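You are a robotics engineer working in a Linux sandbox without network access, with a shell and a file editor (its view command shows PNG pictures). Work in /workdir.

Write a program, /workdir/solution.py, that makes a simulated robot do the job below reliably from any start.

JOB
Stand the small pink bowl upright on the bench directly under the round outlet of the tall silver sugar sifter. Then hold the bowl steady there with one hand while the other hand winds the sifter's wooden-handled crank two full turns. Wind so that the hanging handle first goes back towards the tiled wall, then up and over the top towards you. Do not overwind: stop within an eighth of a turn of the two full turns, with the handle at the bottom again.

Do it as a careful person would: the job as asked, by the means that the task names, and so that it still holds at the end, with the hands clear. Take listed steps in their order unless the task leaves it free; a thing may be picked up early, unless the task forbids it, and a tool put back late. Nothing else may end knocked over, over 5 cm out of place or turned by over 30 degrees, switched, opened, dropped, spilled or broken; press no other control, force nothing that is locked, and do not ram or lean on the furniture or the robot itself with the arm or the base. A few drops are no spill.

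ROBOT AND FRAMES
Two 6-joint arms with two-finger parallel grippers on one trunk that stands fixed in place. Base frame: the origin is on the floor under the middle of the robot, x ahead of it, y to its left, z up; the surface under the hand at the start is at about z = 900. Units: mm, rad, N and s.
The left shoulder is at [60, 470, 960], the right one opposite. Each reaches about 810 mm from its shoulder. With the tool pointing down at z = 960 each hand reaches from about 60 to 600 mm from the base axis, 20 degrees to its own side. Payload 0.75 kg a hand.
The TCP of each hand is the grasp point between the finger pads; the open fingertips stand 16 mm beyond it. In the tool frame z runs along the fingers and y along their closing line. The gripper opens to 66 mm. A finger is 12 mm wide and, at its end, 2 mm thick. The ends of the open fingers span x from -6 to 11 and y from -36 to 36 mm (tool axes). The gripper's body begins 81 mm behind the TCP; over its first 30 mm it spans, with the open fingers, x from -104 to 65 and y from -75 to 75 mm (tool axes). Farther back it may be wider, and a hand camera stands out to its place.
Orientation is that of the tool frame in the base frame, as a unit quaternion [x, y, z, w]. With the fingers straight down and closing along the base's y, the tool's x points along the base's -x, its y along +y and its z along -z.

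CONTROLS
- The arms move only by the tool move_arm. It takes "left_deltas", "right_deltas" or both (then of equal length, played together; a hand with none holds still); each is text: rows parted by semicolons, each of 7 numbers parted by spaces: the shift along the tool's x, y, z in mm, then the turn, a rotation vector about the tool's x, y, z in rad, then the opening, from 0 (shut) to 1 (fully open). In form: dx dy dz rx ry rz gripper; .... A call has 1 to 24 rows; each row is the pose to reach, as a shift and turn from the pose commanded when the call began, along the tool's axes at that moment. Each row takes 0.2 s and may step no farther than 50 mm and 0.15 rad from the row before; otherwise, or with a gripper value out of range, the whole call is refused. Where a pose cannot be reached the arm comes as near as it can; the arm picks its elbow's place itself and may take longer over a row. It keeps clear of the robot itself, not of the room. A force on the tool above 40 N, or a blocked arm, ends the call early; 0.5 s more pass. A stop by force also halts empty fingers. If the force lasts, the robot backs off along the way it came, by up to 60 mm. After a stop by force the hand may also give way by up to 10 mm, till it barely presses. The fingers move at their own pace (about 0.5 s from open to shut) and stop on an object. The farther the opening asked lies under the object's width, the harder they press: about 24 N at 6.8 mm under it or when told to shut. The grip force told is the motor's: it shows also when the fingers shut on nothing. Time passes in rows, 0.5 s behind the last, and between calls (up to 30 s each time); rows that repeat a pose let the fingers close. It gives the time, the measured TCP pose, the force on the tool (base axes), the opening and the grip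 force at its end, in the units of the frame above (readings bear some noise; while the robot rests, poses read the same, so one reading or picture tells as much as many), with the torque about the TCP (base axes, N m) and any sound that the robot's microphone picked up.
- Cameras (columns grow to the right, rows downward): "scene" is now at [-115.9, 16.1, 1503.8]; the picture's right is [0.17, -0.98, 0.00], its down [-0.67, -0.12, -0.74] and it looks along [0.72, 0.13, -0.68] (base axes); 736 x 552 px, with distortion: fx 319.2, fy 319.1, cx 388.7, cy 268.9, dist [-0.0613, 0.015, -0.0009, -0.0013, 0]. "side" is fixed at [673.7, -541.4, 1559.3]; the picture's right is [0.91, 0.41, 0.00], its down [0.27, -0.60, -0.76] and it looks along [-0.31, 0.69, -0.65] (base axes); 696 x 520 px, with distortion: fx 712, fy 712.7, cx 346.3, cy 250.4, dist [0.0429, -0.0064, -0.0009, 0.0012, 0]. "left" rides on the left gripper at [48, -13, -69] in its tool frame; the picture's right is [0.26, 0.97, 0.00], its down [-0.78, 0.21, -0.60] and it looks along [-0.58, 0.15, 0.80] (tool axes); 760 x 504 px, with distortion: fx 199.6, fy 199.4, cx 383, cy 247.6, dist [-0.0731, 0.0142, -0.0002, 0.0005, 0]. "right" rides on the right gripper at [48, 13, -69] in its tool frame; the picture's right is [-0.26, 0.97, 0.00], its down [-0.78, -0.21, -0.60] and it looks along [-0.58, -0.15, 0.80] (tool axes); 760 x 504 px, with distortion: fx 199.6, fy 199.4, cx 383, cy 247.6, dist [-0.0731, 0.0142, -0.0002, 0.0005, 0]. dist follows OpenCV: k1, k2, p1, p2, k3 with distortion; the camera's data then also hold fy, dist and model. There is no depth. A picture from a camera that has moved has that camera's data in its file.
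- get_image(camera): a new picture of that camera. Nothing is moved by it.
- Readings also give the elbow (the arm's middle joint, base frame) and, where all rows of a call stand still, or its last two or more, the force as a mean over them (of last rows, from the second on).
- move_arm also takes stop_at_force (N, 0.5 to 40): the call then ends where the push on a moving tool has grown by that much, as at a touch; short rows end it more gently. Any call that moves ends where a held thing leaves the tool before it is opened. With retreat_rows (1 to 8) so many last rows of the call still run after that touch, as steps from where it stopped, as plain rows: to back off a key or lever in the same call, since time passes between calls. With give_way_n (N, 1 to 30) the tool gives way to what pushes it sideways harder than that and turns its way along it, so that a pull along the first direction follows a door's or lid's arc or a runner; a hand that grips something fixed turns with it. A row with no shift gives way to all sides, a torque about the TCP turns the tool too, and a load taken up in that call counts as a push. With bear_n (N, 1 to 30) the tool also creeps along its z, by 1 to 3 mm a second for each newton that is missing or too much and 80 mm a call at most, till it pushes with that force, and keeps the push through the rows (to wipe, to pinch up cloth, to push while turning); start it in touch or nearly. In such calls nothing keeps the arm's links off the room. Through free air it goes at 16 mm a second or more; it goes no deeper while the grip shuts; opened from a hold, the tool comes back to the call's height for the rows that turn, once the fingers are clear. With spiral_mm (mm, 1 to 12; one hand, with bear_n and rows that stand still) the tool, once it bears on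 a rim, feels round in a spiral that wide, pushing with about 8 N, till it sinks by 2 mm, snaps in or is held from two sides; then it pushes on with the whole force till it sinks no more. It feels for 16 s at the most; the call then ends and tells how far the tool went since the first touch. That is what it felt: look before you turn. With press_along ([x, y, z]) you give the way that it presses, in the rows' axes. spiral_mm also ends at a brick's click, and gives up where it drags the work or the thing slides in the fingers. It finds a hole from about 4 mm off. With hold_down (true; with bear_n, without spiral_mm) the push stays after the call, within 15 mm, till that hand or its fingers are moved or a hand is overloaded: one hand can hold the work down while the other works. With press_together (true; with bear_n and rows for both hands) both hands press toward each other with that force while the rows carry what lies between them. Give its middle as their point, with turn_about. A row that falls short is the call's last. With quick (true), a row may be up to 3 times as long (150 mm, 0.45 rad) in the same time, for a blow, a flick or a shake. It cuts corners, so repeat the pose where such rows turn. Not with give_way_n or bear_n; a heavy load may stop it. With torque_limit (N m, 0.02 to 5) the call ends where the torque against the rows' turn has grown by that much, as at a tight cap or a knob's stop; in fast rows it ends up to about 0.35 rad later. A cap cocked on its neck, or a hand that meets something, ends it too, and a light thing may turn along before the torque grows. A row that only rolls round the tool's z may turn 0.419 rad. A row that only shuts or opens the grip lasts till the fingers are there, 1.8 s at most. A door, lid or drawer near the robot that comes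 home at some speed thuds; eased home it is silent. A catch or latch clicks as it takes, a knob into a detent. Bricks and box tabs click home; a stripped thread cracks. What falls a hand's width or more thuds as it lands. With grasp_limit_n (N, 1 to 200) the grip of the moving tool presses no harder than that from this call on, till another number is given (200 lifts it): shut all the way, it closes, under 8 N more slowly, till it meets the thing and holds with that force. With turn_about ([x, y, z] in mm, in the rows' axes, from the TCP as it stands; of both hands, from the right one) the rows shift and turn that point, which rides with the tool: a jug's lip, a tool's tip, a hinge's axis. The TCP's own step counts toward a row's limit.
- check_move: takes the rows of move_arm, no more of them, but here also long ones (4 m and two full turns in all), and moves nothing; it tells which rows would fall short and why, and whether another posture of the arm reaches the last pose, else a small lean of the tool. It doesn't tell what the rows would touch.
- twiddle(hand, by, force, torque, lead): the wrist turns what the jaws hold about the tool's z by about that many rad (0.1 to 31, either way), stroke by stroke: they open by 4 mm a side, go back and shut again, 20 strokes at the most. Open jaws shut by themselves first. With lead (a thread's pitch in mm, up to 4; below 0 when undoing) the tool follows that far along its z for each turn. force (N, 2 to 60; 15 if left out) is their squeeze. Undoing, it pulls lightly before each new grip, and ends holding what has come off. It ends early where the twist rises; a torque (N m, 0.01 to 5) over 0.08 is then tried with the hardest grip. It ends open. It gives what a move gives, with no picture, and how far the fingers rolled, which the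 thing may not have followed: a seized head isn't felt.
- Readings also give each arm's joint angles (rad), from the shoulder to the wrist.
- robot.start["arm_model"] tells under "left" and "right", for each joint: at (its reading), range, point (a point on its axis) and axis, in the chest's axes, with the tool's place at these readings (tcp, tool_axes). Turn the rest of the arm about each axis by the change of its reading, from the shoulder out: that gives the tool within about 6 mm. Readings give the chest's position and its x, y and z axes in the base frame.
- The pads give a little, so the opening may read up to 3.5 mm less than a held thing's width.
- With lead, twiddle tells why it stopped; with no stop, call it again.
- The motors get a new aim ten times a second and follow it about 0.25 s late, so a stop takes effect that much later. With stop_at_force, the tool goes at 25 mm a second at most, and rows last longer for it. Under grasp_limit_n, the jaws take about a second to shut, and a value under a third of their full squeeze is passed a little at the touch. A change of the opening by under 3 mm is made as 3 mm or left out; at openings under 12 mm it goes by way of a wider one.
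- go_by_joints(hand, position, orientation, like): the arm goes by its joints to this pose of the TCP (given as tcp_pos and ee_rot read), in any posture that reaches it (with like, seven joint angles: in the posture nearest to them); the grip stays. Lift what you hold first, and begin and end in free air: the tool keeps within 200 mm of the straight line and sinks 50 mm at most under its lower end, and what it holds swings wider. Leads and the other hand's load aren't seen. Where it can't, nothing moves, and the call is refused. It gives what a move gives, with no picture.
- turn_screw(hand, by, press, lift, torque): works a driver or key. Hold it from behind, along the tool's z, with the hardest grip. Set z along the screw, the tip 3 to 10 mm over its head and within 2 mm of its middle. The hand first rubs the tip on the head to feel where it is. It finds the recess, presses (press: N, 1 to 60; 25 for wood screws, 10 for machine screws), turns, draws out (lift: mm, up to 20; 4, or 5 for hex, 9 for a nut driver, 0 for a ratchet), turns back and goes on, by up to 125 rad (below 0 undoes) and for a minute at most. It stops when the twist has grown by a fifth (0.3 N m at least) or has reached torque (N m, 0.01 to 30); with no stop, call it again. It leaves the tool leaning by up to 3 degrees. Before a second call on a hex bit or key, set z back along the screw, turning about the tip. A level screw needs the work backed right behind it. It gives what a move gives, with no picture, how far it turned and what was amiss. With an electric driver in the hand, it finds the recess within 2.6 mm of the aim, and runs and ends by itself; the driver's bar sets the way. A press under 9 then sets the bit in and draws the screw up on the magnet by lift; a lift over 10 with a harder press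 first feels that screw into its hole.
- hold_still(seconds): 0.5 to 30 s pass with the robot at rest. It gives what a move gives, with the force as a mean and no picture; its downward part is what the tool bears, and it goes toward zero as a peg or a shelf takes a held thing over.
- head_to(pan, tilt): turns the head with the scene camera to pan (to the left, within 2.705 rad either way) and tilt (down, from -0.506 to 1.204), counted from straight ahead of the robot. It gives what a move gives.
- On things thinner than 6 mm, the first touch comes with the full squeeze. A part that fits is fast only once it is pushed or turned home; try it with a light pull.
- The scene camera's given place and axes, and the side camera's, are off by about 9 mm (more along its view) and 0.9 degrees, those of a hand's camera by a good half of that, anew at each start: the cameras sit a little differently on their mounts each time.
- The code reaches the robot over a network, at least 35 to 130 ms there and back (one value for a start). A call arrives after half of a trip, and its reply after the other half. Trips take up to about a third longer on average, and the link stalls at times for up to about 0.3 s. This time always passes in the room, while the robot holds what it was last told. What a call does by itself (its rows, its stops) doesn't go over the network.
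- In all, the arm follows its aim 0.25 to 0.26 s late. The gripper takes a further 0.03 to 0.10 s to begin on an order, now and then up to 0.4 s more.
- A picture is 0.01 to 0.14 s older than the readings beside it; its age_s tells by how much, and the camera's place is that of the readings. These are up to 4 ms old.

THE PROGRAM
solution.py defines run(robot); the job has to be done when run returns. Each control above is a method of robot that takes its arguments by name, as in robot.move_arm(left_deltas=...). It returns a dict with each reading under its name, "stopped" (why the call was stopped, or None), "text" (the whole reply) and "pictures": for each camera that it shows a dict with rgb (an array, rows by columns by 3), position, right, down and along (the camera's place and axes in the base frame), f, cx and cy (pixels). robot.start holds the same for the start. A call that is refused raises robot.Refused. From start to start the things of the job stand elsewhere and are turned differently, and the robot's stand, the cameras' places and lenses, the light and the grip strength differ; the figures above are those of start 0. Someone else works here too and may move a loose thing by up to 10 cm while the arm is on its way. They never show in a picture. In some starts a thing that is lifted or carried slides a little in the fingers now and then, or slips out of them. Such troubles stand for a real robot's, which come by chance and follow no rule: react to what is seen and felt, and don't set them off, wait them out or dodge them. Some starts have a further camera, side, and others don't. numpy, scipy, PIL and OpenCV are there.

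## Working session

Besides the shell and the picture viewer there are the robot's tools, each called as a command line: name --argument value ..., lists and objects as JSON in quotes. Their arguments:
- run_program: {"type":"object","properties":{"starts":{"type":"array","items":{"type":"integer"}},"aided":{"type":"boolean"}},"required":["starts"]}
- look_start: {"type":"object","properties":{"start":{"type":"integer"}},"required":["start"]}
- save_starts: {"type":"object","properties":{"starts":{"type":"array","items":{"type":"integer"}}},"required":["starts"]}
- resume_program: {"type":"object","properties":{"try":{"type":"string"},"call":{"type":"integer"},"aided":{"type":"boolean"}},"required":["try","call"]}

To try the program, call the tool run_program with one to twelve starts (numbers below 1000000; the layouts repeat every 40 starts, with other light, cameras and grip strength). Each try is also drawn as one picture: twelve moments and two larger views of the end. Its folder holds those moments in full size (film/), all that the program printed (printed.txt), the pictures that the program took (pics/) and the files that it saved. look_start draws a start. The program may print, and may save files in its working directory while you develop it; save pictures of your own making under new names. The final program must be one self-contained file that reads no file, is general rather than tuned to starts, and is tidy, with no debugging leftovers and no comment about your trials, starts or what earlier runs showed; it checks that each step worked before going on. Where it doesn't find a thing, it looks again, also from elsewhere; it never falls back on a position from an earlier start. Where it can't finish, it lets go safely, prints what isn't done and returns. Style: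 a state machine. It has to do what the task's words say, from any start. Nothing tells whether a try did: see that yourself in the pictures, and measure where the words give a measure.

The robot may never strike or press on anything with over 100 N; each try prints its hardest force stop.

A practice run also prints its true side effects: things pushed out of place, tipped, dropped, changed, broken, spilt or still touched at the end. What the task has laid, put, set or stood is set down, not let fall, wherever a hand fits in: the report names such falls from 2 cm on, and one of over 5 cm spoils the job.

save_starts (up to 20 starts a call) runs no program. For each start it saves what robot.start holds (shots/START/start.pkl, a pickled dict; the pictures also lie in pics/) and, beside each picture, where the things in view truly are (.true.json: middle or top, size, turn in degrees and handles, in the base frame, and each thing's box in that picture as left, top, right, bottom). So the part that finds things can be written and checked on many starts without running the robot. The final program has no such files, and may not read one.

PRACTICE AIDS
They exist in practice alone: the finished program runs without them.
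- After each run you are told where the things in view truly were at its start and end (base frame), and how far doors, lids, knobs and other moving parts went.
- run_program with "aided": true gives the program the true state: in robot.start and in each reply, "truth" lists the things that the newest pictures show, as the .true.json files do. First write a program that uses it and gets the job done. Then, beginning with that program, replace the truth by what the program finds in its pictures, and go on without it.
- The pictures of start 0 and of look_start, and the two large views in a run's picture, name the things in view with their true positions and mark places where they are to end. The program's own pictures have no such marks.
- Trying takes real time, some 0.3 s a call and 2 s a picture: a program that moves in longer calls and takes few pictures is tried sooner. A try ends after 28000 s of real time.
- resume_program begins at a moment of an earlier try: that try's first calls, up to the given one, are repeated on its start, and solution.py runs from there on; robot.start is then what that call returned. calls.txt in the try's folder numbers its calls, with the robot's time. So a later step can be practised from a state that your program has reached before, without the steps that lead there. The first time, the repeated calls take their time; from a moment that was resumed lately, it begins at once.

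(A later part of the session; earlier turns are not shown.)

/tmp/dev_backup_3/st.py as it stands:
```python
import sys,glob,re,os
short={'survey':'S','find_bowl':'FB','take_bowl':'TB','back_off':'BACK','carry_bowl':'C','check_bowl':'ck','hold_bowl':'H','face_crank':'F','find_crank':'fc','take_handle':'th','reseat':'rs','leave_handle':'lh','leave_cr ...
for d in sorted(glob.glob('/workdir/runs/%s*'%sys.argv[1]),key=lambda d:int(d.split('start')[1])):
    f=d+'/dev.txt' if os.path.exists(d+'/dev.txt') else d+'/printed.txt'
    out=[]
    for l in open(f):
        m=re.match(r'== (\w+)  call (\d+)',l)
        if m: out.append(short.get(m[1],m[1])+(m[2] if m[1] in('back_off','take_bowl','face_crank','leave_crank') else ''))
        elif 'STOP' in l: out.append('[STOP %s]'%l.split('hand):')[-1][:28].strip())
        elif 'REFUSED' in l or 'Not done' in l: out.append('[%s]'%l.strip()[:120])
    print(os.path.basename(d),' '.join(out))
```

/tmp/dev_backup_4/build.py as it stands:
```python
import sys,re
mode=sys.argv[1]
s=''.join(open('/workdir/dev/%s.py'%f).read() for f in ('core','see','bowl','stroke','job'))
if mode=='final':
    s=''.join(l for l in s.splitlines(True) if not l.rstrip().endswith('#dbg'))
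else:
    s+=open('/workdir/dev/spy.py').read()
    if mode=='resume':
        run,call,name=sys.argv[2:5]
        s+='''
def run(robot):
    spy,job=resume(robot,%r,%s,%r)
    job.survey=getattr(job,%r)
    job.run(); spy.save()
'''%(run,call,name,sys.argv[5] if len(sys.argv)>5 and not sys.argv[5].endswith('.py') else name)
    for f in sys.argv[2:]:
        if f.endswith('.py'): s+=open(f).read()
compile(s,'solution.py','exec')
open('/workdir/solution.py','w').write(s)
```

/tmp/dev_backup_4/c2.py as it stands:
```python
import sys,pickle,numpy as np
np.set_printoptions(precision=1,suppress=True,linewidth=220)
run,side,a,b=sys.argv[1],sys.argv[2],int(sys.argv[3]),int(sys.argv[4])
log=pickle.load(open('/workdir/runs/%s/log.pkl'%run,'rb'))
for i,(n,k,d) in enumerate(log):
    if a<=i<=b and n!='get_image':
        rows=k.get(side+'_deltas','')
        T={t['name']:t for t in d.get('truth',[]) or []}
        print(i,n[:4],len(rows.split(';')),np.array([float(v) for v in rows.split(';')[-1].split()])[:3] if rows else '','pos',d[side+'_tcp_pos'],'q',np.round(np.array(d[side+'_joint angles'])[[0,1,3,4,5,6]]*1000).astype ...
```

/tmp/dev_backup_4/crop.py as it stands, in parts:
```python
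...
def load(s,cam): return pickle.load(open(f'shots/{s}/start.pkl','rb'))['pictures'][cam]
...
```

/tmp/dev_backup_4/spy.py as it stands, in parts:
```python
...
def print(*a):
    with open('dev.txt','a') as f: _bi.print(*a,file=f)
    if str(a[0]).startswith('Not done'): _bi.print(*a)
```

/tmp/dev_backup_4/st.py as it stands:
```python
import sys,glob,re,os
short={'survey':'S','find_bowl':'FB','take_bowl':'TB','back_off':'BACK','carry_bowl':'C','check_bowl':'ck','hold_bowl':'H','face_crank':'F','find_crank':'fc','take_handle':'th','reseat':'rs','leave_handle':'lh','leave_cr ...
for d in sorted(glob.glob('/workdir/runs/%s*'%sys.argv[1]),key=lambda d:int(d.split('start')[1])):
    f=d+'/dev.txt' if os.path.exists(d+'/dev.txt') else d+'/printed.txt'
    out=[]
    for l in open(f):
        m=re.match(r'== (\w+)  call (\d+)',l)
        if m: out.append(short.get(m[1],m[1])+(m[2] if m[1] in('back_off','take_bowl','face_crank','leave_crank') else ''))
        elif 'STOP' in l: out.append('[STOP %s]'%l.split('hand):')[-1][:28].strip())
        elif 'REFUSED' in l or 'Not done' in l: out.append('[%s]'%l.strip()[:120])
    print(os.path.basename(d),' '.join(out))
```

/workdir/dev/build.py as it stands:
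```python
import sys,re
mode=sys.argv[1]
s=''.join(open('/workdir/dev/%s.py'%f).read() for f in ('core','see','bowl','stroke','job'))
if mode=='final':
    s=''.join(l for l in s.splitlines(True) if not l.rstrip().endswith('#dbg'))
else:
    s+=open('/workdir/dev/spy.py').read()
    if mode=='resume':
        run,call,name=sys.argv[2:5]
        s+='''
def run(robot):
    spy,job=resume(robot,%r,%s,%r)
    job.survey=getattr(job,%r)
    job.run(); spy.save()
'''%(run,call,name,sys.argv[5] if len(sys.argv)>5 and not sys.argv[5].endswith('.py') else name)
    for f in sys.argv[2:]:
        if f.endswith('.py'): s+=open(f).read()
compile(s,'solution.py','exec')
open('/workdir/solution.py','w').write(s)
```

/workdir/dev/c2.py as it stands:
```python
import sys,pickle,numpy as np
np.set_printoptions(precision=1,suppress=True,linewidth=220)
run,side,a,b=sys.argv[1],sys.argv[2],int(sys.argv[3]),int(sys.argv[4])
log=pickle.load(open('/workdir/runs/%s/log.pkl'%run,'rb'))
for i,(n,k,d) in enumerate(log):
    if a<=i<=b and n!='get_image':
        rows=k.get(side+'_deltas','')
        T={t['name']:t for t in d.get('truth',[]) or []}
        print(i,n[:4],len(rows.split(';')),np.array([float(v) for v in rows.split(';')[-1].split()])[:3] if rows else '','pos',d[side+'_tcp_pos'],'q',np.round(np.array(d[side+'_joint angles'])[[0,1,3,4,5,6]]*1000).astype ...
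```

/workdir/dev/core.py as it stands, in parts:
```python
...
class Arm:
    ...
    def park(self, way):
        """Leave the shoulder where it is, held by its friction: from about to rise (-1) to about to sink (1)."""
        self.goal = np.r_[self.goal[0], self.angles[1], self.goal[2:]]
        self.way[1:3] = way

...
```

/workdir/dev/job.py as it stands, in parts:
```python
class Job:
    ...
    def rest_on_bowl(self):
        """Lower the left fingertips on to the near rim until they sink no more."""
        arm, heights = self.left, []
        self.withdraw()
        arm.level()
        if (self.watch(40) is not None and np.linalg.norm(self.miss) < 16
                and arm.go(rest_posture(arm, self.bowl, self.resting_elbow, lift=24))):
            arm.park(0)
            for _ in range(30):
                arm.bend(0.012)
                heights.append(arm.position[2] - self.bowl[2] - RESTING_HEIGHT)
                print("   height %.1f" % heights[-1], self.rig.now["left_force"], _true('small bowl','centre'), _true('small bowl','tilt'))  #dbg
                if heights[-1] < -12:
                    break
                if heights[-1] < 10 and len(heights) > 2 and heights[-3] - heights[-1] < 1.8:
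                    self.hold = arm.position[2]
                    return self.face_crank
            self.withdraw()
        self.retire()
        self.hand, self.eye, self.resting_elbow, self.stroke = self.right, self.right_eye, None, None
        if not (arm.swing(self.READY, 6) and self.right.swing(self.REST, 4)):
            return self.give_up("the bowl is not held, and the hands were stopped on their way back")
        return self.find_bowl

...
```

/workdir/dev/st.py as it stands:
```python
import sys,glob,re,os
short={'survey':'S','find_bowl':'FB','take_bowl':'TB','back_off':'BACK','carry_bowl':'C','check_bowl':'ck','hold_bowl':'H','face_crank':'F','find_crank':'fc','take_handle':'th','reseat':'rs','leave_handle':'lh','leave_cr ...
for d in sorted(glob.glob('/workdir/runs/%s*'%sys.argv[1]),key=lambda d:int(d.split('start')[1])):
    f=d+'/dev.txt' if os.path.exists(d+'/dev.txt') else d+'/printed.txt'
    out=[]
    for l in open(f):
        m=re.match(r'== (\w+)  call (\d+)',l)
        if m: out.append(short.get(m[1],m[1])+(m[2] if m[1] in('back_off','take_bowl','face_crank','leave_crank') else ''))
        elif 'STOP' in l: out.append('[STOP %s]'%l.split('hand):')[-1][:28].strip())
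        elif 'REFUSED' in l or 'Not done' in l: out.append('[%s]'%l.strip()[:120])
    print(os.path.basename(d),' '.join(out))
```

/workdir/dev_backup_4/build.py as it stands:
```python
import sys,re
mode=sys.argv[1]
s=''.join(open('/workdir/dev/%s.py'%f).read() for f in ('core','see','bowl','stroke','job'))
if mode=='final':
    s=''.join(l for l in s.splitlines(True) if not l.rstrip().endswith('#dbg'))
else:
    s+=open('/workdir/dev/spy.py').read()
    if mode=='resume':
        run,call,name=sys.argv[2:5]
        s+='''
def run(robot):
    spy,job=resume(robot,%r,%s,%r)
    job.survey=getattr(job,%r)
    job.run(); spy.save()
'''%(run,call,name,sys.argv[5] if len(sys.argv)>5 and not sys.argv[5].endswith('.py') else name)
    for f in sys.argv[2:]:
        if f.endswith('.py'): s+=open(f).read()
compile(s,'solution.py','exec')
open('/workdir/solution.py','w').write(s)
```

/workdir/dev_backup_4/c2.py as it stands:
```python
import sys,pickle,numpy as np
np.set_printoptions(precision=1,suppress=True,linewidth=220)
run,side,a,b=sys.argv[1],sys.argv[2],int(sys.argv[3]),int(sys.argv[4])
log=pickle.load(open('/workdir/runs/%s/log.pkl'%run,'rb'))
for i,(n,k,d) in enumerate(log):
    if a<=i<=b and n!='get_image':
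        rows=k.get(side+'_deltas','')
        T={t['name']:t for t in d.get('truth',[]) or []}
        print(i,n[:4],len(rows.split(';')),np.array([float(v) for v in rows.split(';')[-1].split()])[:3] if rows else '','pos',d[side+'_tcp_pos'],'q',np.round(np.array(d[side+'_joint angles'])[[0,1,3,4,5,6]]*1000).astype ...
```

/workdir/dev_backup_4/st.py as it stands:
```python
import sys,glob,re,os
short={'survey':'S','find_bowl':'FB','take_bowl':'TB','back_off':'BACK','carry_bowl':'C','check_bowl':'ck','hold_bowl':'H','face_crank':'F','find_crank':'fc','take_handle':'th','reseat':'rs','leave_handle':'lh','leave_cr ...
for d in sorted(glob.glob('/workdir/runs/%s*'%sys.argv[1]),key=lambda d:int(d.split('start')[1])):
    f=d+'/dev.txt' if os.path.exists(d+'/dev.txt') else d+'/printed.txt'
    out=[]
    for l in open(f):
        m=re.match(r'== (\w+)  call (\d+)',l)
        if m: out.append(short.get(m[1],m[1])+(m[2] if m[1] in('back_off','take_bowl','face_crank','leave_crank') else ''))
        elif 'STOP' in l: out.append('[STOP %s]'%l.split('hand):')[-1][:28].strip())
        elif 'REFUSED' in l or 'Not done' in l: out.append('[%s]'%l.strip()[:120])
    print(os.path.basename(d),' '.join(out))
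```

run_program --starts '[31,71,111,151]' --aided true

```text
start 31: the program ran to its end; ended at 314 s after 255 calls; force stops 0; side effects: none; picture: runs/034_start31/film.png
truly, at the start (base frame, mm): small bowl middle [551.0, -87.0, 928.0], turned -33.0 degrees; sugar sifter stand top [640.0, -130.0, 900.0], turned 180.0 degrees; sugar sifter crank middle [640.0, -215.0, 1033.0], turned to 0.0 degrees (shut 0.0, open 360.0); poppy seed tin lid middle [440.0, 420.0, 1010.0], turned -90.0 degrees; poppy seed tin middle [440.0, 420.0, 950.0], turned -90.0 degrees; jam filler lever middle [608.0, 547.0, 1108.0], turned to -0.0 degrees (shut 0.0, open 45.0); egg wash bowl middle [440.0, -350.0, 920.0], turned 180.0 degrees; bread roll middle [410.0, 700.0, 917.0]; plum pastry middle [419.0, 60.0, 915.0]; small steel bowl middle [640.0, 280.0, 930.0], turned 180.0 degrees; chilled pie in its tin middle [562.0, -350.0, 915.0], turned 180.0 degrees; poppy seed mill crank middle [640.0, 195.0, 1033.0], turned to 0.0 degrees (shut 0.0, open 360.0)
truly, at the end (base frame, mm): small bowl middle [632.0, -126.0, 928.0], turned -9.0 degrees; sugar sifter stand top [640.0, -130.0, 900.0], turned 180.0 degrees; sugar sifter crank middle [649.0, -215.0, 1034.0], turned to 727.9 degrees (shut 0.0, open 360.0); glazing brush middle [735.0, -360.0, 906.0], turned -90.0 degrees; dough ball middle [760.0, -530.0, 919.0]; chilled pie in its tin middle [562.0, -350.0, 915.0], turned 180.0 degrees; egg wash bowl middle [440.0, -350.0, 920.0], turned 180.0 degrees; rolling pin middle [580.0, -650.0, 928.0], turned -90.0 degrees; dough ball middle [760.0, -650.0, 920.0]; baking tray middle [790.0, -650.0, 908.0], turned -90.0 degrees; plum pastry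 middle [419.0, 60.0, 915.0]; dough ball middle [760.0, -770.0, 919.0]; poppy seed mill crank middle [640.0, 195.0, 1033.0], turned to 0.0 degrees (shut 0.0, open 360.0); nozzle drawer middle [431.0, -550.0, 697.0], slid to 0.0 (shut 0.0, open 370.0)
truly, parts that move: sugar sifter crank turns from 0 (shut) to 360 (open) degrees: 0 at the start, 0 to 727.9 on the way, 727.9 at the end; jam filler lever turns from 0 (shut) to 45 (open) degrees: -0 at the start, -0 to -0 on the way, -0 at the end; poppy seed mill crank turns from 0 (shut) to 360 (open) degrees: 0 at the start, 0 to 0 on the way, 0 at the end; nozzle drawer slides from 0 (shut) to 370 (open) mm: 0 at the start, 0 to 0 on the way, 0 at the end

start 71: the program ran to its end; ended at 314 s after 246 calls; force stops 0; side effects: none; picture: runs/034_start71/film.png
truly, at the start (base frame, mm): small bowl middle [551.0, -87.0, 928.0], turned -33.0 degrees; sugar sifter stand top [640.0, -130.0, 900.0], turned -180.0 degrees; sugar sifter crank middle [640.0, -215.0, 1033.0], turned to 0.0 degrees (shut 0.0, open 360.0); plum pastry middle [419.0, 60.0, 915.0]; egg wash bowl middle [440.0, -350.0, 920.0], turned 180.0 degrees; chilled pie in its tin middle [562.0, -350.0, 915.0], turned 180.0 degrees; poppy seed mill crank middle [640.0, 195.0, 1033.0], turned to 0.0 degrees (shut 0.0, open 360.0); poppy seed tin lid middle [440.0, 420.0, 1010.0], turned -90.0 degrees; poppy seed tin middle [440.0, 420.0, 950.0], turned -90.0 degrees
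truly, at the end (base frame, mm): small bowl middle [642.0, -129.0, 928.0], turned -30.0 degrees; sugar sifter stand top [640.0, -130.0, 900.0], turned -180.0 degrees; sugar sifter crank middle [649.0, -215.0, 1034.0], turned to 727.9 degrees (shut 0.0, open 360.0); glazing brush middle [735.0, -360.0, 906.0], turned -90.0 degrees; dough ball middle [760.0, -530.0, 919.0]; chilled pie in its tin middle [562.0, -350.0, 915.0], turned 180.0 degrees; egg wash bowl middle [440.0, -350.0, 920.0], turned 180.0 degrees; rolling pin middle [580.0, -650.0, 928.0], turned -90.0 degrees; dough ball middle [760.0, -650.0, 920.0]; baking tray middle [790.0, -650.0, 908.0], turned -90.0 degrees; plum pastry middle [419.0, 60.0, 915.0]; dough ball middle [760.0, -770.0, 919.0]; nozzle drawer middle [431.0, -550.0, 697.0], slid to 0.0 (shut 0.0, open 370.0); poppy seed mill crank middle [640.0, 195.0, 1033.0], turned to 0.0 degrees (shut 0.0, open 360.0)
truly, parts that move: sugar sifter crank turns from 0 (shut) to 360 (open) degrees: 0 at the start, 0 to 727.9 on the way, 727.9 at the end; poppy seed mill crank turns from 0 (shut) to 360 (open) degrees: 0 at the start, 0 to 0 on the way, 0 at the end; jam filler lever turns from 0 (shut) to 45 (open) degrees: -0 at the start, -0 to -0 on the way, -0 at the end; nozzle drawer slides from 0 (shut) to 370 (open) mm: 0 at the start, 0 to 0 on the way, 0 at the end

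start 111: the program ran to its end; ended at 313 s after 257 calls; force stops 0; side effects: none; picture: runs/034_start111/film.png
truly, at the start (base frame, mm): small bowl middle [551.0, -87.0, 928.0], turned -33.0 degrees; sugar sifter stand top [640.0, -130.0, 900.0], turned 180.0 degrees; sugar sifter crank middle [640.0, -215.0, 1033.0], turned to 0.0 degrees (shut 0.0, open 360.0); poppy seed tin lid middle [440.0, 420.0, 1010.0], turned -90.0 degrees; poppy seed tin middle [440.0, 420.0, 950.0], turned -90.0 degrees; jam filler lever middle [608.0, 547.0, 1108.0], turned to -0.0 degrees (shut 0.0, open 45.0); egg wash bowl middle [440.0, -350.0, 920.0], turned 180.0 degrees; bread roll middle [410.0, 700.0, 917.0]; plum pastry middle [419.0, 60.0, 915.0]; small steel bowl middle [640.0, 280.0, 930.0], turned 180.0 degrees; chilled pie in its tin middle [562.0, -350.0, 915.0], turned 180.0 degrees; poppy seed mill crank middle [640.0, 195.0, 1033.0], turned to 0.0 degrees (shut 0.0, open 360.0)
truly, at the end (base frame, mm): small bowl middle [641.0, -130.0, 928.0], turned -32.0 degrees; sugar sifter stand top [640.0, -130.0, 900.0], turned 180.0 degrees; sugar sifter crank middle [648.0, -215.0, 1034.0], turned to 727.3 degrees (shut 0.0, open 360.0); glazing brush middle [735.0, -360.0, 906.0], turned -90.0 degrees; dough ball middle [760.0, -530.0, 919.0]; chilled pie in its tin middle [562.0, -350.0, 915.0], turned 180.0 degrees; egg wash bowl middle [440.0, -350.0, 920.0], turned 180.0 degrees; rolling pin middle [580.0, -650.0, 928.0], turned -90.0 degrees; dough ball middle [760.0, -650.0, 920.0]; baking tray middle [790.0, -650.0, 908.0], turned -90.0 degrees; plum pastry middle [419.0, 60.0, 915.0]; dough ball middle [760.0, -770.0,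 919.0]; nozzle drawer middle [431.0, -550.0, 697.0], slid to 0.0 (shut 0.0, open 370.0); poppy seed mill crank middle [640.0, 195.0, 1033.0], turned to 0.0 degrees (shut 0.0, open 360.0)
truly, parts that move: sugar sifter crank turns from 0 (shut) to 360 (open) degrees: 0 at the start, 0 to 727.3 on the way, 727.3 at the end; jam filler lever turns from 0 (shut) to 45 (open) degrees: -0 at the start, -0 to -0 on the way, -0 at the end; poppy seed mill crank turns from 0 (shut) to 360 (open) degrees: 0 at the start, 0 to 0 on the way, 0 at the end; nozzle drawer slides from 0 (shut) to 370 (open) mm: 0 at the start, 0 to 0 on the way, 0 at the end

start 151: the program ran to its end; ended at 310 s after 260 calls; force stops 0; side effects: none; picture: runs/034_start151/film.png
truly, at the start (base frame, mm): small bowl middle [551.0, -87.0, 928.0], turned -33.0 degrees; sugar sifter stand top [640.0, -130.0, 900.0], turned -180.0 degrees; sugar sifter crank middle [640.0, -215.0, 1033.0], turned to 0.0 degrees (shut 0.0, open 360.0); poppy seed tin lid middle [440.0, 420.0, 1010.0], turned -90.0 degrees; poppy seed tin middle [440.0, 420.0, 950.0], turned -90.0 degrees; jam filler lever middle [608.0, 547.0, 1108.0], turned to -0.0 degrees (shut 0.0, open 45.0); egg wash bowl middle [440.0, -350.0, 920.0], turned 180.0 degrees; bread roll middle [410.0, 700.0, 917.0]; plum pastry middle [419.0, 60.0, 915.0]; chilled pie in its tin middle [562.0, -350.0, 915.0], turned 180.0 degrees
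truly, at the end (base frame, mm): small bowl middle [640.0, -131.0, 928.0], turned -34.0 degrees; sugar sifter stand top [640.0, -130.0, 900.0], turned -180.0 degrees; sugar sifter crank middle [649.0, -215.0, 1034.0], turned to 728.1 degrees (shut 0.0, open 360.0); glazing brush middle [735.0, -360.0, 906.0], turned -90.0 degrees; dough ball middle [760.0, -530.0, 919.0]; chilled pie in its tin middle [562.0, -350.0, 915.0], turned 180.0 degrees; egg wash bowl middle [440.0, -350.0, 920.0], turned 180.0 degrees; rolling pin middle [580.0, -650.0, 928.0], turned -90.0 degrees; dough ball middle [760.0, -650.0, 920.0]; baking tray middle [790.0, -650.0, 908.0], turned -90.0 degrees; plum pastry middle [419.0, 60.0, 915.0]; dough ball middle [760.0, -770.0, 919.0]; poppy seed mill crank middle [640.0, 195.0, 1033.0], turned to 0.0 degrees (shut 0.0, open 360.0); nozzle drawer middle [431.0, -550.0, 697.0], slid to 0.0 (shut 0.0, open 370.0)
truly, parts that move: sugar sifter crank turns from 0 (shut) to 360 (open) degrees: 0 at the start, 0 to 728.1 on the way, 728.1 at the end; jam filler lever turns from 0 (shut) to 45 (open) degrees: -0 at the start, -0 to -0 on the way, -0 at the end; poppy seed mill crank turns from 0 (shut) to 360 (open) degrees: 0 at the start, 0 to 0 on the way, 0 at the end; nozzle drawer slides from 0 (shut) to 370 (open) mm: 0 at the start, 0 to 0 on the way, 0 at the end
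```

```bash
cd /workdir && python dev/st.py 034; for s in 31 71 111 151; do echo; grep height runs/034_start$s/dev.txt | awk '{printf "%s/%s ", $2, $NF}'; done; echo; ls runs/034_start31/film; python - <<'E'
import pickle,numpy as np
for s in (31,71,111,151):
    log=pickle.load(open('/workdir/runs/034_start%d/log.pkl'%s,'rb')); st=pickle.load(open('/workdir/runs/034_start%d/states.pkl'%s,'rb'))
    a=[c for c,n in st if n=='face_crank'][0]; b=[c for c,n in st if n=='let_go'][0]
    out=[]
    for i in range(a,b,25):
        d=log[i][2]; T={t['name']:t for t in d.get('truth',[]) or []}
        out.append((d['left_tcp_pos'][2],d['left_force'][2],T.get('small bowl',{}).get('tilt')))
    print(s,a,b,out)
E
```

```text
034_start31 S FB TB24 BACK28 TB31 C ck TB47 C ck H change_hands rest_on_bowl F114 fc th lh146 fc th rs lh204 fc th rs lh245 fc END
034_start71 S FB TB28 C ck TB45 C ck H change_hands rest_on_bowl F106 fc th lh138 fc th rs lh195 fc th rs lh236 fc END
034_start111 S FB TB24 C ck TB45 C ck H change_hands rest_on_bowl F116 fc th lh148 fc th rs lh205 fc th rs lh247 fc END
034_start151 S FB TB24 C ck TB46 C ck H change_hands rest_on_bowl F119 fc th lh151 fc th rs lh209 fc th rs lh250 fc END

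27.2/0 22.7/0 39.3/0 38.7/0 34.7/0 32.4/0 27.4/0 29.8/0 27.1/0 22.0/0 18.9/0 7.7/0 7.2/0 3.7/0 1.9/0 0.1/0 3.7/0 
23.2/0 30.0/0 30.6/0 29.4/0 30.8/0 15.1/0 9.6/0 6.0/0 -0.2/0 -0.3/0 -0.2/1 
16.4/0 13.7/0 18.8/0 14.0/0 17.6/0 14.3/0 15.8/0 12.5/0 7.7/0 13.7/0 14.5/0 7.9/0 7.3/0 5.1/0 -1.5/0 -3.1/1 -2.0/0 
37.3/0 30.3/0 28.0/0 34.2/0 32.5/0 30.1/0 26.7/0 24.2/0 22.1/0 19.6/0 17.4/0 13.1/0 11.3/0 2.3/0 0.3/0 0.1/1 -0.1/1 
00_0s.png
01_20s.png
02_35s.png
03_57s.png
04_76s.png
05_98s.png
06_118s.png
07_151s.png
08_177s.png
09_222s.png
10_262s.png
11_314s.pngTraceback (most recent call last):
  File "<stdin>", line 8, in <module>
KeyError: 'left_tcp_pos'
```

View /workdir/runs/034_start111/film.png

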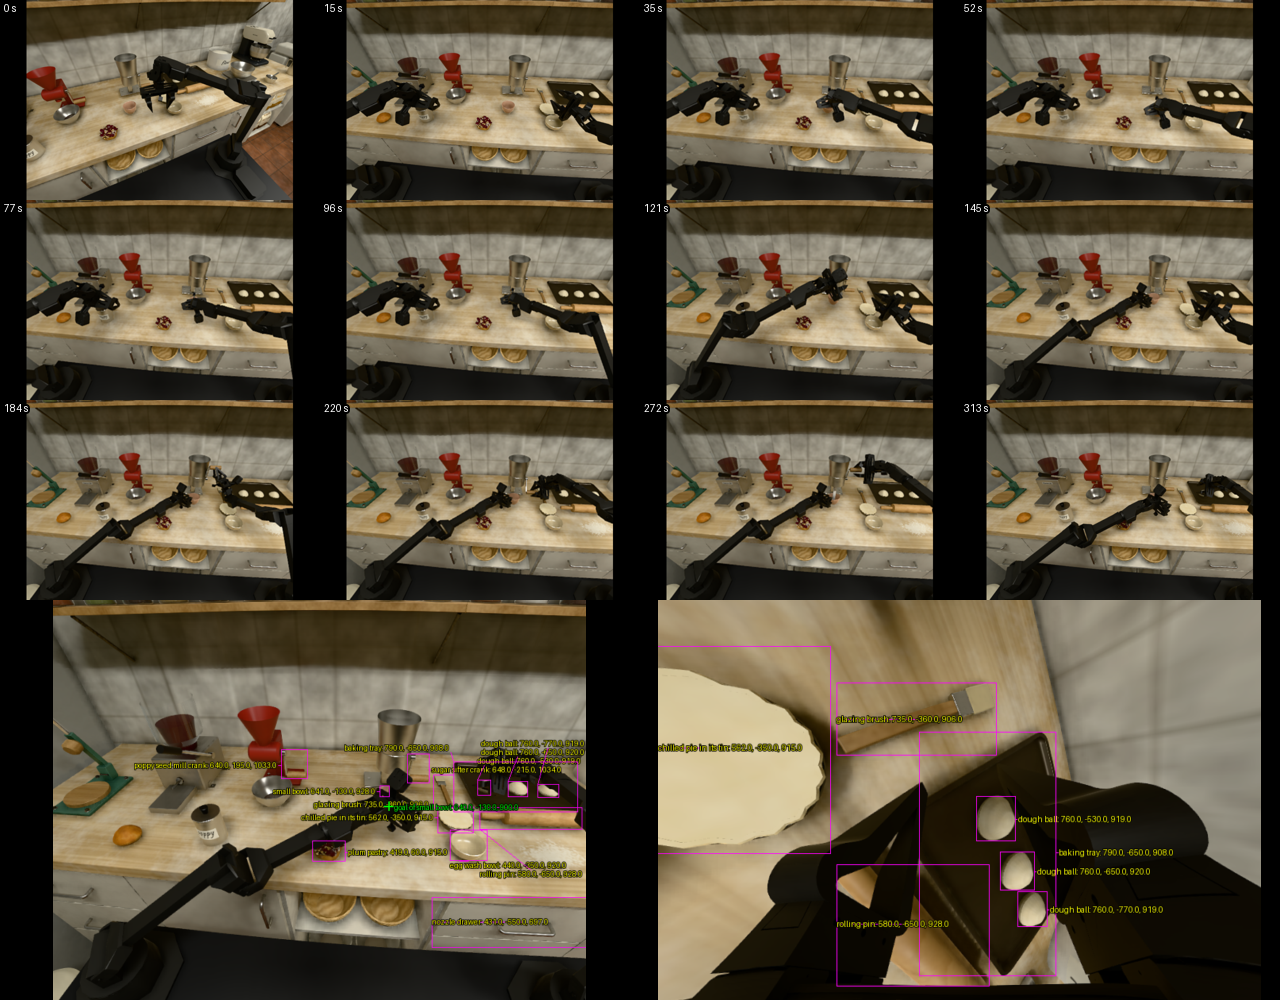

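```bash
cd /workdir && python - <<'E'
import pickle,numpy as np
for s in (31,71,111,151):
    log=pickle.load(open('/workdir/runs/034_start%d/log.pkl'%s,'rb')); st=pickle.load(open('/workdir/runs/034_start%d/states.pkl'%s,'rb'))
    a=[c for c,n in st if n=='face_crank'][0]; b=[c for c,n in st if n=='let_go'][0]
    out=[]
    for i in range(a,b,15):
        d=log[i][2]; T={t['name']:t for t in d.get('truth',[]) or []}
        if 'left_tcp_pos' in d: out.append((d['left_tcp_pos'][2],d['left_force'][2],T.get('small bowl',{}).get('tilt')))
    print(s,a,b,out)
E
python dev/c2.py 034_start151 left 100 120 | cut -c1-200; python dev/c2.py 034_start111 left 100 117 | cut -c1-200;
```

```text
31 114 250 [(975.4, -0.7, 0), (977.7, 0.0, 0), (977.7, -0.4, 0), (977.9, -0.9, 0), (978.1, 0.8, 0), (978.1, 0.3, 0), (978.1, 0.3, 0)]
71 106 241 [(971.7, 0.2, 1), (971.9, -3.0, 0), (972.2, -2.7, 0), (972.2, -3.0, 0), (972.3, -3.2, 0), (972.4, -2.1, 0), (972.4, -2.3, 0), (972.5, -3.2, 0)]
111 116 252 [(972.8, -2.3, 0), (972.9, -0.4, 0), (973.1, -0.9, 0), (973.1, -0.1, 0), (973.2, -1.5, 0), (973.2, -0.9, 0), (973.3, -1.0, 0), (973.3, -1.0, 0), (973.3, -0.4, 0)]
151 119 255 [(971.7, 4.0, 1), (971.7, 0.6, 1), (971.8, 1.1, 1), (971.7, 1.1, 1), (971.7, 1.3, 1), (972.0, 0.9, 0), (972.0, 2.0, 0), (972.0, 2.4, 0)]
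100 go_b 1  pos [568.2, -113.6, 1036.1] q [ 845 1018  443   94  438    5] gap 30.0 f [4.4, -5.0, 6.5] [0.31, 0.2, -0.03] [640.0, -131.0, 928.0]
102 go_b 1  pos [634.5, -83.7, 995.5] q [ 764 1166  435  124   66  -30] gap 30.0 f [12.9, -2.4, 1.9] [0.17, 0.27, -0.07] [640.0, -131.0, 928.0]
103 move 1 [-16.4  -2.   -2.7] pos [635.4, -80.5, 1008.8] q [ 763 1138  449   30   72   65] gap 30.0 f [-25.8, 20.3, 0.7] [-0.24, -0.18, 0.05] [640.0, -131.0, 928.0]
104 move 1 [ 2.4  0.  -0. ] pos [633.2, -83.7, 1001.9] q [ 766 1152  436   80   86   16] gap 30.0 f [15.4, -8.2, 0.5] [0.23, 0.23, -0.02] [640.0, -131.0, 928.0]
105 move 1 [ 2.4  0.  -0. ] pos [634.9, -80.7, 999.5] q [ 763 1145  449   89   96    9] gap 30.0 f [-20.5, 10.3, 0.0] [-0.21, -0.3, 0.04] [640.0, -131.0, 928.0]
106 move 1 [ 2.4  0.  -0. ] pos [634.8, -80.4, 1005.7] q [ 763 1138  442   40  108   58] gap 30.0 f [-26.6, 19.8, -0.5] [-0.19, -0.3, 0.01] [640.0, -131.0, 928.0]
107 move 1 [ 2.4  0.  -0. ] pos [633.5, -81.4, 1004.1] q [ 763 1141  435   99  122   -3] gap 30.0 f [-7.6, 3.2, 2.3] [-0.21, -0.3, 0.06] [640.0, -131.0, 928.0]
108 move 1 [ 2.4  0.  -0. ] pos [633.7, -80.9, 1001.7] q [ 763 1140  436   80  131   16] gap 30.0 f [-11.8, 8.8, 1.0] [-0.34, -0.24, 0.03] [640.0, -131.0, 928.0]
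109 move 1 [ 2.4  0.  -0. ] pos [632.6, -81.3, 998.4] q [ 763 1141  436   93  148    2] gap 30.0 f [-7.9, 5.7, 1.9] [-0.19, -0.22, 0.03] [640.0, -131.0, 928.0]
110 move 1 [ 2.4  0.  -0. ] pos [632.5, -80.8, 995.8] q [ 763 1140  440   73  161   21] gap 30.0 f [-24.3, 18.0, -1.0] [-0.29, -0.22, 0.04] [640.0, -131.0, 928.0]
111 move 1 [ 2.4  0.  -0. ] pos [632.0, -80.2, 993.6] q [ 764 1138  440   49  171   44] gap 30.0 f [-17.1, 15.0, 0.7] [-0.32, -0.26, 0.02] [640.0, -131.0, 928.0]
112 move 1 [ 2.4  0.  -0. ] pos [631.8, -80.1, 991.1] q [ 764 1141  436   49  185   49] gap 30.0 f [-19.9, 17.1, 0.5] [-0.28, -0.22, 0.0] [640.0, -131.0, 928.0]
113 move 1 [ 2.4  0.  -0. ] pos [630.6, -81.0, 989.1] q [ 764 1141  436   79  195   16] gap 30.0 f [-17.6, 10.7, 0.2] [-0.22, -0.34, 0.05] [640.0, -131.0, 928.0]
114 move 1 [ 2.4  0.  -0. ] pos [630.6, -80.5, 984.7] q [ 764 1141  440   70  206   24] gap 30.0 f [-17.5, 14.4, -0.1] [-0.32, -0.23, 0.01] [640.0, -131.0, 928.0]
115 move 1 [ 2.4  0.  -0. ] pos [630.1, -79.7, 982.9] q [ 764 1140  442   61  218   35] gap 30.0 f [-19.1, 17.1, 1.1] [-0.25, -0.18, 0.03] [640.0, -131.0, 928.0]
116 move 1 [ 2.4  0.  -0. ] pos [628.6, -80.7, 974.1] q [ 764 1148  442   96  234    0] gap 30.0 f [14.7, -11.2, 1.3] [0.32, 0.23, -0.03] [640.0, -131.0, 928.0]
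117 move 1 [ 2.4  0.  -0. ] pos [628.4, -80.4, 972.0] q [ 764 1147  445   94  237    2] gap 30.0 f [5.9, -6.4, -0.1] [-0.19, -0.29, 0.09] [640.0, -131.0, 928.0]
118 move 1 [ 2.4  0.  -0. ] pos [627.9, -80.3, 971.9] q [ 764 1147  442   89  250   12] gap 30.0 f [3.2, -1.8, -0.1] [-0.11, -0.05, -0.02] [640.0, -131.0, 928.0]
119 move 1 [ 2.4  0.  -0. ] pos [627.4, -79.8, 971.7] q [ 764 1145  443   75  253   26] gap 30.0 f [23.3, -19.0, 4.0] [0.15, 0.33, -0.04] [639.0, -130.0, 928.0]
120 move 1  pos [627.3, -79.8, 971.7] q [ 766 1143  447   70  253   30] gap 30.0 f [6.6, -3.6, 0.3] [-0.16, -0.01, -0.03] [639.0, -130.0, 928.0]
100 move 1 [-16.7  -2.1  -2.7] pos [637.4, -80.9, 991.2] q [ 759 1171  435  108   70   -7] gap 30.0 f [7.3, -3.5, -5.3] [-0.21, -0.16, 0.0] [641.0, -130.0, 928.0]
101 move 1 [ 2.4  0.  -0. ] pos [637.7, -80.0, 988.5] q [ 757 1169  436  126   82  -21] gap 30.0 f [-7.9, 2.7, -4.6] [-0.21, -0.32, 0.08] [641.0, -130.0, 928.0]
102 move 1 [ 2.4  0.  -0. ] pos [637.7, -78.3, 993.5] q [ 757 1155  445   94   91    3] gap 30.0 f [-16.1, 8.6, -3.2] [-0.3, -0.19, 0.06] [641.0, -130.0, 928.0]
103 move 1 [ 2.4  0.  -0. ] pos [635.6, -80.9, 988.7] q [ 761 1162  442  126  103  -26] gap 30.0 f [23.9, -10.8, -2.9] [-0.2, -0.35, 0.03] [641.0, -130.0, 928.0]
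104 move 1 [ 2.4  0.  -0. ] pos [636.2, -79.6, 992.5] q [ 757 1157  433  136  120  -33] gap 30.0 f [6.4, -3.5, -0.1] [0.14, 0.11, -0.02] [641.0, -130.0, 928.0]
105 move 1 [ 2.4  0.  -0. ] pos [636.8, -78.2, 989.1] q [ 756 1154  445  115  124  -14] gap 30.0 f [-8.7, 5.1, -2.9] [-0.31, -0.23, 0.08] [641.0, -130.0, 928.0]
106 move 1 [ 2.4  0.  -0. ] pos [635.5, -79.5, 990.5] q [ 759 1152  438  105  136   -5] gap 30.0 f [3.8, -2.9, -0.5] [-0.22, -0.29, 0.01] [641.0, -130.0, 928.0]
107 move 1 [ 2.4  0.  -0. ] pos [634.8, -79.3, 987.3] q [ 759 1154  438  105  152   -2] gap 30.0 f [16.7, -11.8, -0.3] [0.22, 0.17, -0.04] [641.0, -130.0, 928.0]
108 move 1 [ 2.4  0.  -0. ] pos [634.5, -78.4, 982.4] q [ 759 1150  445   89  168   12] gap 30.0 f [-18.3, 10.8, -2.7] [-0.19, -0.27, 0.03] [641.0, -130.0, 928.0]
109 move 1 [ 2.4  0.  -0. ] pos [634.9, -78.4, 988.4] q [ 759 1150  428   73  182   26] gap 30.0 f [13.1, -8.6, 2.1] [0.21, 0.31, -0.04] [641.0, -130.0, 928.0]
110 move 1 [ 2.4  0.  -0. ] pos [633.6, -79.0, 989.3] q [ 759 1148  422   98  201    3] gap 30.0 f [4.6, -2.6, 2.4] [0.12, 0.23, -0.01] [641.0, -130.0, 928.0]
111 move 1 [ 2.4  0.  -0. ] pos [633.6, -78.2, 982.6] q [ 759 1150  433   87  201   14] gap 30.0 f [15.2, -9.1, 0.4] [-0.05, -0.07, -0.01] [641.0, -130.0, 928.0]
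112 move 1 [ 2.4  0.  -0. ] pos [632.5, -78.1, 982.1] q [ 759 1147  433   91  222   10] gap 30.0 f [-20.8, 17.0, -0.4] [-0.27, -0.21, 0.02] [641.0, -130.0, 928.0]
113 move 1 [ 2.4  0.  -0. ] pos [632.5, -78.0, 979.9] q [ 759 1148  429   75  229   24] gap 30.0 f [14.2, -9.8, 2.1] [0.23, 0.39, -0.02] [641.0, -130.0, 928.0]
114 move 1 [ 2.4  0.  -0. ] pos [632.1, -77.5, 973.3] q [ 759 1150  438   72  232   30] gap 30.0 f [14.9, -11.8, 0.0] [-0.03, -0.1, -0.01] [641.0, -130.0, 928.0]
115 move 1 [ 2.4  0.  -0. ] pos [630.8, -78.1, 971.8] q [ 759 1150  438   93  237    2] gap 30.0 f [23.8, -19.5, 3.1] [0.37, 0.14, -0.03] [641.0, -130.0, 928.0]
116 move 1 [ 2.4  0.  -0. ] pos [630.2, -77.4, 972.8] q [ 759 1147  436   87  258    9] gap 30.0 f [-21.0, 16.6, -2.3] [-0.24, -0.31, 0.04] [641.0, -130.0, 928.0]
117 move 1  pos [630.2, -77.4, 972.8] q [ 759 1147  436   87  258    9] gap 30.0 f [-20.9, 16.4, -0.9] [-0.2, -0.32, 0.05] [641.0, -130.0, 928.0]
```

```bash
cd /workdir && python - <<'E'
def sub(f,a,b):
    s=open('dev/'+f).read(); assert s.count(a)==1,(f,a,s.count(a)); open('dev/'+f,'w').write(s.replace(a,b))
sub('job.py','arm.park(0)\n            for _ in range(30):','arm.park(0.25)\n            for _ in range(35):')
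sub('job.py','''                if heights[-1] < 10 and len(heights) > 2 and heights[-3] - heights[-1] < 1.8:
''','''                if heights[-1] < 10 and len(heights) > 4 and np.ptp(heights[-5:]) < 2:
''')
E
python dev/build.py dev
```

```text
(no output)
```

run_program --starts '[31,71,191,231]' --aided true

```text
start 31: the program ran to its end; ended at 292 s after 238 calls; force stops 0; side effects: none; picture: runs/035_start31/film.png
truly, at the start (base frame, mm): small bowl middle [551.0, -87.0, 928.0], turned -33.0 degrees; sugar sifter stand top [640.0, -130.0, 900.0], turned 180.0 degrees; sugar sifter crank middle [640.0, -215.0, 1033.0], turned to 0.0 degrees (shut 0.0, open 360.0); poppy seed tin lid middle [440.0, 420.0, 1010.0], turned -90.0 degrees; poppy seed tin middle [440.0, 420.0, 950.0], turned -90.0 degrees; jam filler lever middle [608.0, 547.0, 1108.0], turned to -0.0 degrees (shut 0.0, open 45.0); egg wash bowl middle [440.0, -350.0, 920.0], turned 180.0 degrees; bread roll middle [410.0, 700.0, 917.0]; plum pastry middle [419.0, 60.0, 915.0]; small steel bowl middle [640.0, 280.0, 930.0], turned 180.0 degrees; chilled pie in its tin middle [562.0, -350.0, 915.0], turned 180.0 degrees; poppy seed mill crank middle [640.0, 195.0, 1033.0], turned to 0.0 degrees (shut 0.0, open 360.0)
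truly, at the end (base frame, mm): small bowl middle [632.0, -129.0, 928.0], turned -30.0 degrees; sugar sifter stand top [640.0, -130.0, 900.0], turned 180.0 degrees; sugar sifter crank middle [649.0, -215.0, 1034.0], turned to 727.9 degrees (shut 0.0, open 360.0); glazing brush middle [735.0, -360.0, 906.0], turned -90.0 degrees; dough ball middle [760.0, -530.0, 919.0]; chilled pie in its tin middle [562.0, -350.0, 915.0], turned 180.0 degrees; egg wash bowl middle [440.0, -350.0, 920.0], turned 180.0 degrees; rolling pin middle [580.0, -650.0, 928.0], turned -90.0 degrees; dough ball middle [760.0, -650.0, 920.0]; baking tray middle [790.0, -650.0, 908.0], turned -90.0 degrees; plum pastry middle [419.0, 60.0, 915.0]; dough ball middle [760.0, -770.0, 919.0]; poppy seed mill crank middle [640.0, 195.0, 1033.0], turned to 0.0 degrees (shut 0.0, open 360.0); nozzle drawer middle [431.0, -550.0, 697.0], slid to 0.0 (shut 0.0, open 370.0)
truly, parts that move: sugar sifter crank turns from 0 (shut) to 360 (open) degrees: 0 at the start, 0 to 727.9 on the way, 727.9 at the end; jam filler lever turns from 0 (shut) to 45 (open) degrees: -0 at the start, -0 to -0 on the way, -0 at the end; poppy seed mill crank turns from 0 (shut) to 360 (open) degrees: 0 at the start, 0 to 0 on the way, 0 at the end; nozzle drawer slides from 0 (shut) to 370 (open) mm: 0 at the start, 0 to 0 on the way, 0 at the end

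start 71: the program ran to its end; ended at 320 s after 250 calls; force stops 0; side effects: none; picture: runs/035_start71/film.png
truly, at the start (base frame, mm): small bowl middle [551.0, -87.0, 928.0], turned -33.0 degrees; sugar sifter stand top [640.0, -130.0, 900.0], turned -180.0 degrees; sugar sifter crank middle [640.0, -215.0, 1033.0], turned to 0.0 degrees (shut 0.0, open 360.0); plum pastry middle [419.0, 60.0, 915.0]; egg wash bowl middle [440.0, -350.0, 920.0], turned 180.0 degrees; chilled pie in its tin middle [562.0, -350.0, 915.0], turned 180.0 degrees; poppy seed mill crank middle [640.0, 195.0, 1033.0], turned to 0.0 degrees (shut 0.0, open 360.0); poppy seed tin lid middle [440.0, 420.0, 1010.0], turned -90.0 degrees; poppy seed tin middle [440.0, 420.0, 950.0], turned -90.0 degrees
truly, at the end (base frame, mm): small bowl middle [634.0, -128.0, 928.0], turned -31.0 degrees; sugar sifter stand top [640.0, -130.0, 900.0], turned -180.0 degrees; sugar sifter crank middle [649.0, -215.0, 1034.0], turned to 727.9 degrees (shut 0.0, open 360.0); glazing brush middle [735.0, -360.0, 906.0], turned -90.0 degrees; dough ball middle [760.0, -530.0, 919.0]; chilled pie in its tin middle [562.0, -350.0, 915.0], turned 180.0 degrees; egg wash bowl middle [440.0, -350.0, 920.0], turned 180.0 degrees; rolling pin middle [580.0, -650.0, 928.0], turned -90.0 degrees; dough ball middle [760.0, -650.0, 920.0]; baking tray middle [790.0, -650.0, 908.0], turned -90.0 degrees; plum pastry middle [419.0, 60.0, 915.0]; dough ball middle [760.0, -770.0, 919.0]; nozzle drawer middle [431.0, -550.0, 697.0], slid to 0.0 (shut 0.0, open 370.0); poppy seed mill crank middle [640.0, 195.0, 1033.0], turned to 0.0 degrees (shut 0.0, open 360.0)
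truly, parts that move: sugar sifter crank turns from 0 (shut) to 360 (open) degrees: 0 at the start, 0 to 727.9 on the way, 727.9 at the end; poppy seed mill crank turns from 0 (shut) to 360 (open) degrees: 0 at the start, 0 to 0 on the way, 0 at the end; jam filler lever turns from 0 (shut) to 45 (open) degrees: -0 at the start, -0 to -0 on the way, -0 at the end; nozzle drawer slides from 0 (shut) to 370 (open) mm: 0 at the start, 0 to 0 on the way, 0 at the end

start 191: the program ran to its end; ended at 311 s after 254 calls; force stops 0; side effects: none; picture: runs/035_start191/film.png
truly, at the start (base frame, mm): small bowl middle [551.0, -87.0, 928.0], turned -33.0 degrees; sugar sifter stand top [640.0, -130.0, 900.0], turned -180.0 degrees; sugar sifter crank middle [640.0, -215.0, 1033.0], turned to 0.0 degrees (shut 0.0, open 360.0); poppy seed tin lid middle [440.0, 420.0, 1010.0], turned -90.0 degrees; poppy seed tin middle [440.0, 420.0, 950.0], turned -90.0 degrees; jam filler lever middle [608.0, 547.0, 1108.0], turned to -0.0 degrees (shut 0.0, open 45.0); egg wash bowl middle [440.0, -350.0, 920.0], turned 180.0 degrees; bread roll middle [410.0, 700.0, 917.0]; plum pastry middle [419.0, 60.0, 915.0]; small steel bowl middle [640.0, 280.0, 930.0], turned 180.0 degrees; poppy seed mill crank middle [640.0, 195.0, 1033.0], turned to 0.0 degrees (shut 0.0, open 360.0); chilled pie in its tin middle [562.0, -350.0, 915.0], turned 180.0 degrees
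truly, at the end (base frame, mm): small bowl middle [642.0, -131.0, 928.0], turned -29.0 degrees; sugar sifter stand top [640.0, -130.0, 900.0], turned -180.0 degrees; sugar sifter crank middle [650.0, -215.0, 1034.0], turned to 728.5 degrees (shut 0.0, open 360.0); glazing brush middle [735.0, -360.0, 906.0], turned -90.0 degrees; dough ball middle [760.0, -530.0, 919.0]; chilled pie in its tin middle [562.0, -350.0, 915.0], turned 180.0 degrees; egg wash bowl middle [440.0, -350.0, 920.0], turned 180.0 degrees; rolling pin middle [580.0, -650.0, 928.0], turned -90.0 degrees; dough ball middle [760.0, -650.0, 920.0]; baking tray middle [790.0, -650.0, 908.0], turned -90.0 degrees; plum pastry middle [419.0, 60.0, 915.0]; dough ball middle [760.0, -770.0, 919.0]; poppy seed mill crank middle [640.0, 195.0, 1033.0], turned to 0.0 degrees (shut 0.0, open 360.0); nozzle drawer middle [431.0, -550.0, 697.0], slid to 0.0 (shut 0.0, open 370.0)
truly, parts that move: sugar sifter crank turns from 0 (shut) to 360 (open) degrees: 0 at the start, 0 to 728.5 on the way, 728.5 at the end; jam filler lever turns from 0 (shut) to 45 (open) degrees: -0 at the start, -0 to -0 on the way, -0 at the end; poppy seed mill crank turns from 0 (shut) to 360 (open) degrees: 0 at the start, 0 to 0 on the way, 0 at the end; nozzle drawer slides from 0 (shut) to 370 (open) mm: 0 at the start, 0 to 0 on the way, 0 at the end

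start 231: the program ran to its end; ended at 321 s after 254 calls; force stops 0; side effects: none; picture: runs/035_start231/film.png
truly, at the start (base frame, mm): small bowl middle [551.0, -87.0, 928.0], turned -33.0 degrees; sugar sifter stand top [640.0, -130.0, 900.0], turned 180.0 degrees; sugar sifter crank middle [640.0, -215.0, 1033.0], turned to 0.0 degrees (shut 0.0, open 360.0); poppy seed tin lid middle [440.0, 420.0, 1010.0], turned -90.0 degrees; poppy seed tin middle [440.0, 420.0, 950.0], turned -90.0 degrees; jam filler lever middle [608.0, 547.0, 1108.0], turned to -0.0 degrees (shut 0.0, open 45.0); egg wash bowl middle [440.0, -350.0, 920.0], turned 180.0 degrees; bread roll middle [410.0, 700.0, 917.0]; chilled pie in its tin middle [562.0, -350.0, 915.0], turned 180.0 degrees; small steel bowl middle [640.0, 280.0, 930.0], turned 180.0 degrees; poppy seed mill crank middle [640.0, 195.0, 1033.0], turned to 0.0 degrees (shut 0.0, open 360.0); plum pastry middle [419.0, 60.0, 915.0]
truly, at the end (base frame, mm): small bowl middle [636.0, -129.0, 928.0], turned -34.0 degrees; sugar sifter stand top [640.0, -130.0, 900.0], turned 180.0 degrees; sugar sifter crank middle [650.0, -215.0, 1034.0], turned to 729.1 degrees (shut 0.0, open 360.0); glazing brush middle [735.0, -360.0, 906.0], turned -90.0 degrees; dough ball middle [760.0, -530.0, 919.0]; chilled pie in its tin middle [562.0, -350.0, 915.0], turned 180.0 degrees; egg wash bowl middle [440.0, -350.0, 920.0], turned 180.0 degrees; rolling pin middle [580.0, -650.0, 928.0], turned -90.0 degrees; dough ball middle [760.0, -650.0, 920.0]; baking tray middle [790.0, -650.0, 908.0], turned -90.0 degrees; plum pastry middle [419.0, 60.0, 915.0]; dough ball middle [760.0, -770.0,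 919.0]; poppy seed mill crank middle [640.0, 195.0, 1033.0], turned to 0.0 degrees (shut 0.0, open 360.0); nozzle drawer middle [431.0, -550.0, 697.0], slid to 0.0 (shut 0.0, open 370.0)
truly, parts that move: sugar sifter crank turns from 0 (shut) to 360 (open) degrees: 0 at the start, 0 to 729.1 on the way, 729.1 at the end; jam filler lever turns from 0 (shut) to 45 (open) degrees: -0 at the start, -0 to -0 on the way, -0 at the end; poppy seed mill crank turns from 0 (shut) to 360 (open) degrees: 0 at the start, 0 to 0 on the way, 0 at the end; nozzle drawer slides from 0 (shut) to 370 (open) mm: 0 at the start, 0 to 0 on the way, 0 at the end
```

```bash
cd /workdir && python dev/st.py 035; for s in 31 71 191 231; do echo; grep height runs/035_start$s/dev.txt | awk '{printf "%s/%s ", $2, $NF}'; done; echo; python - <<'E'
import pickle,numpy as np
for s in (31,71,191,231):
    log=pickle.load(open('/workdir/runs/035_start%d/log.pkl'%s,'rb')); st=pickle.load(open('/workdir/runs/035_start%d/states.pkl'%s,'rb'))
    a=[c for c,n in st if n=='face_crank'][0]; b=[c for c,n in st if n=='let_go'][0]
    out=[]
    for i in range(a,b,15):
        d=log[i][2]; T={t['name']:t for t in d.get('truth',[]) or []}
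        if 'left_tcp_pos' in d: out.append((d['left_tcp_pos'][2],d['left_force'][2],T.get('small bowl',{}).get('tilt')))
    print(s,a,b,out)
E
```

```text
035_start31 S FB TB24 TB26 TB28 C ck H change_hands rest_on_bowl F97 fc th lh129 fc th rs lh187 fc th rs lh228 fc END
035_start71 S FB TB28 C ck TB46 C ck H change_hands rest_on_bowl F109 fc th lh141 fc th rs lh198 fc th rs lh240 fc END
035_start191 S FB TB24 C ck TB44 C ck H change_hands rest_on_bowl F112 fc th lh144 fc th rs lh202 fc th rs lh244 fc END
035_start231 S FB TB24 C ck TB44 C ck H change_hands rest_on_bowl F114 fc th lh145 fc th rs lh202 fc th rs lh244 fc END

29.6/0 29.8/0 28.9/0 22.7/0 18.1/0 16.4/0 7.9/0 9.9/0 7.4/0 9.3/0 5.7/0 5.7/0 7.5/0 0.2/0 2.9/0 1.1/0 0.2/0 0.3/1 0.1/1 0.1/2 
25.2/0 30.6/0 28.7/0 26.6/0 24.2/0 20.0/0 -0.5/0 -0.6/0 1.5/0 -0.1/0 -0.4/1 -0.4/2 0.0/0 
32.3/0 26.6/0 33.9/0 31.8/0 29.1/0 22.7/0 20.1/0 17.9/0 16.4/0 16.4/0 14.7/0 10.7/0 3.1/0 1.7/0 -1.2/0 -2.0/2 -1.4/1 -1.8/1 -1.6/2 
28.4/0 31.5/0 17.4/0 21.6/0 19.6/0 20.9/0 17.6/0 15.7/0 10.1/0 11.1/0 9.1/0 0.8/0 0.0/0 2.4/0 -0.0/0 -0.1/1 -0.2/2 -0.3/2 -0.3/3 
31 97 233 [(971.6, 4.1, 2), (971.7, 3.6, 3), (971.8, 3.9, 2), (971.7, 4.7, 3), (971.4, 4.7, 3), (971.4, 5.5, 2), (971.4, 5.3, 2), (971.4, 6.5, 2)]
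71 109 245 [(971.6, 0.4, 0), (971.5, 0.9, 0), (971.7, 0.0, 0), (971.5, 1.0, 0), (971.6, 1.7, 0), (971.7, 0.2, 0), (971.7, 0.2, 0), (971.7, 0.6, 0), (971.6, 1.9, 0)]
191 112 249 [(972.9, 0.0, 2), (973.9, 1.5, 0), (974.0, 0.8, 0), (973.9, 2.5, 0), (973.7, 2.2, 0), (973.8, 1.5, 0), (973.7, 2.0, 0)]
231 114 249 [(971.4, 3.1, 3), (971.5, 3.8, 3), (971.6, 3.9, 3), (971.5, 3.6, 3), (971.6, 4.0, 3), (971.6, 3.1, 3), (971.6, 3.2, 3), (971.6, 3.5, 3)]
```

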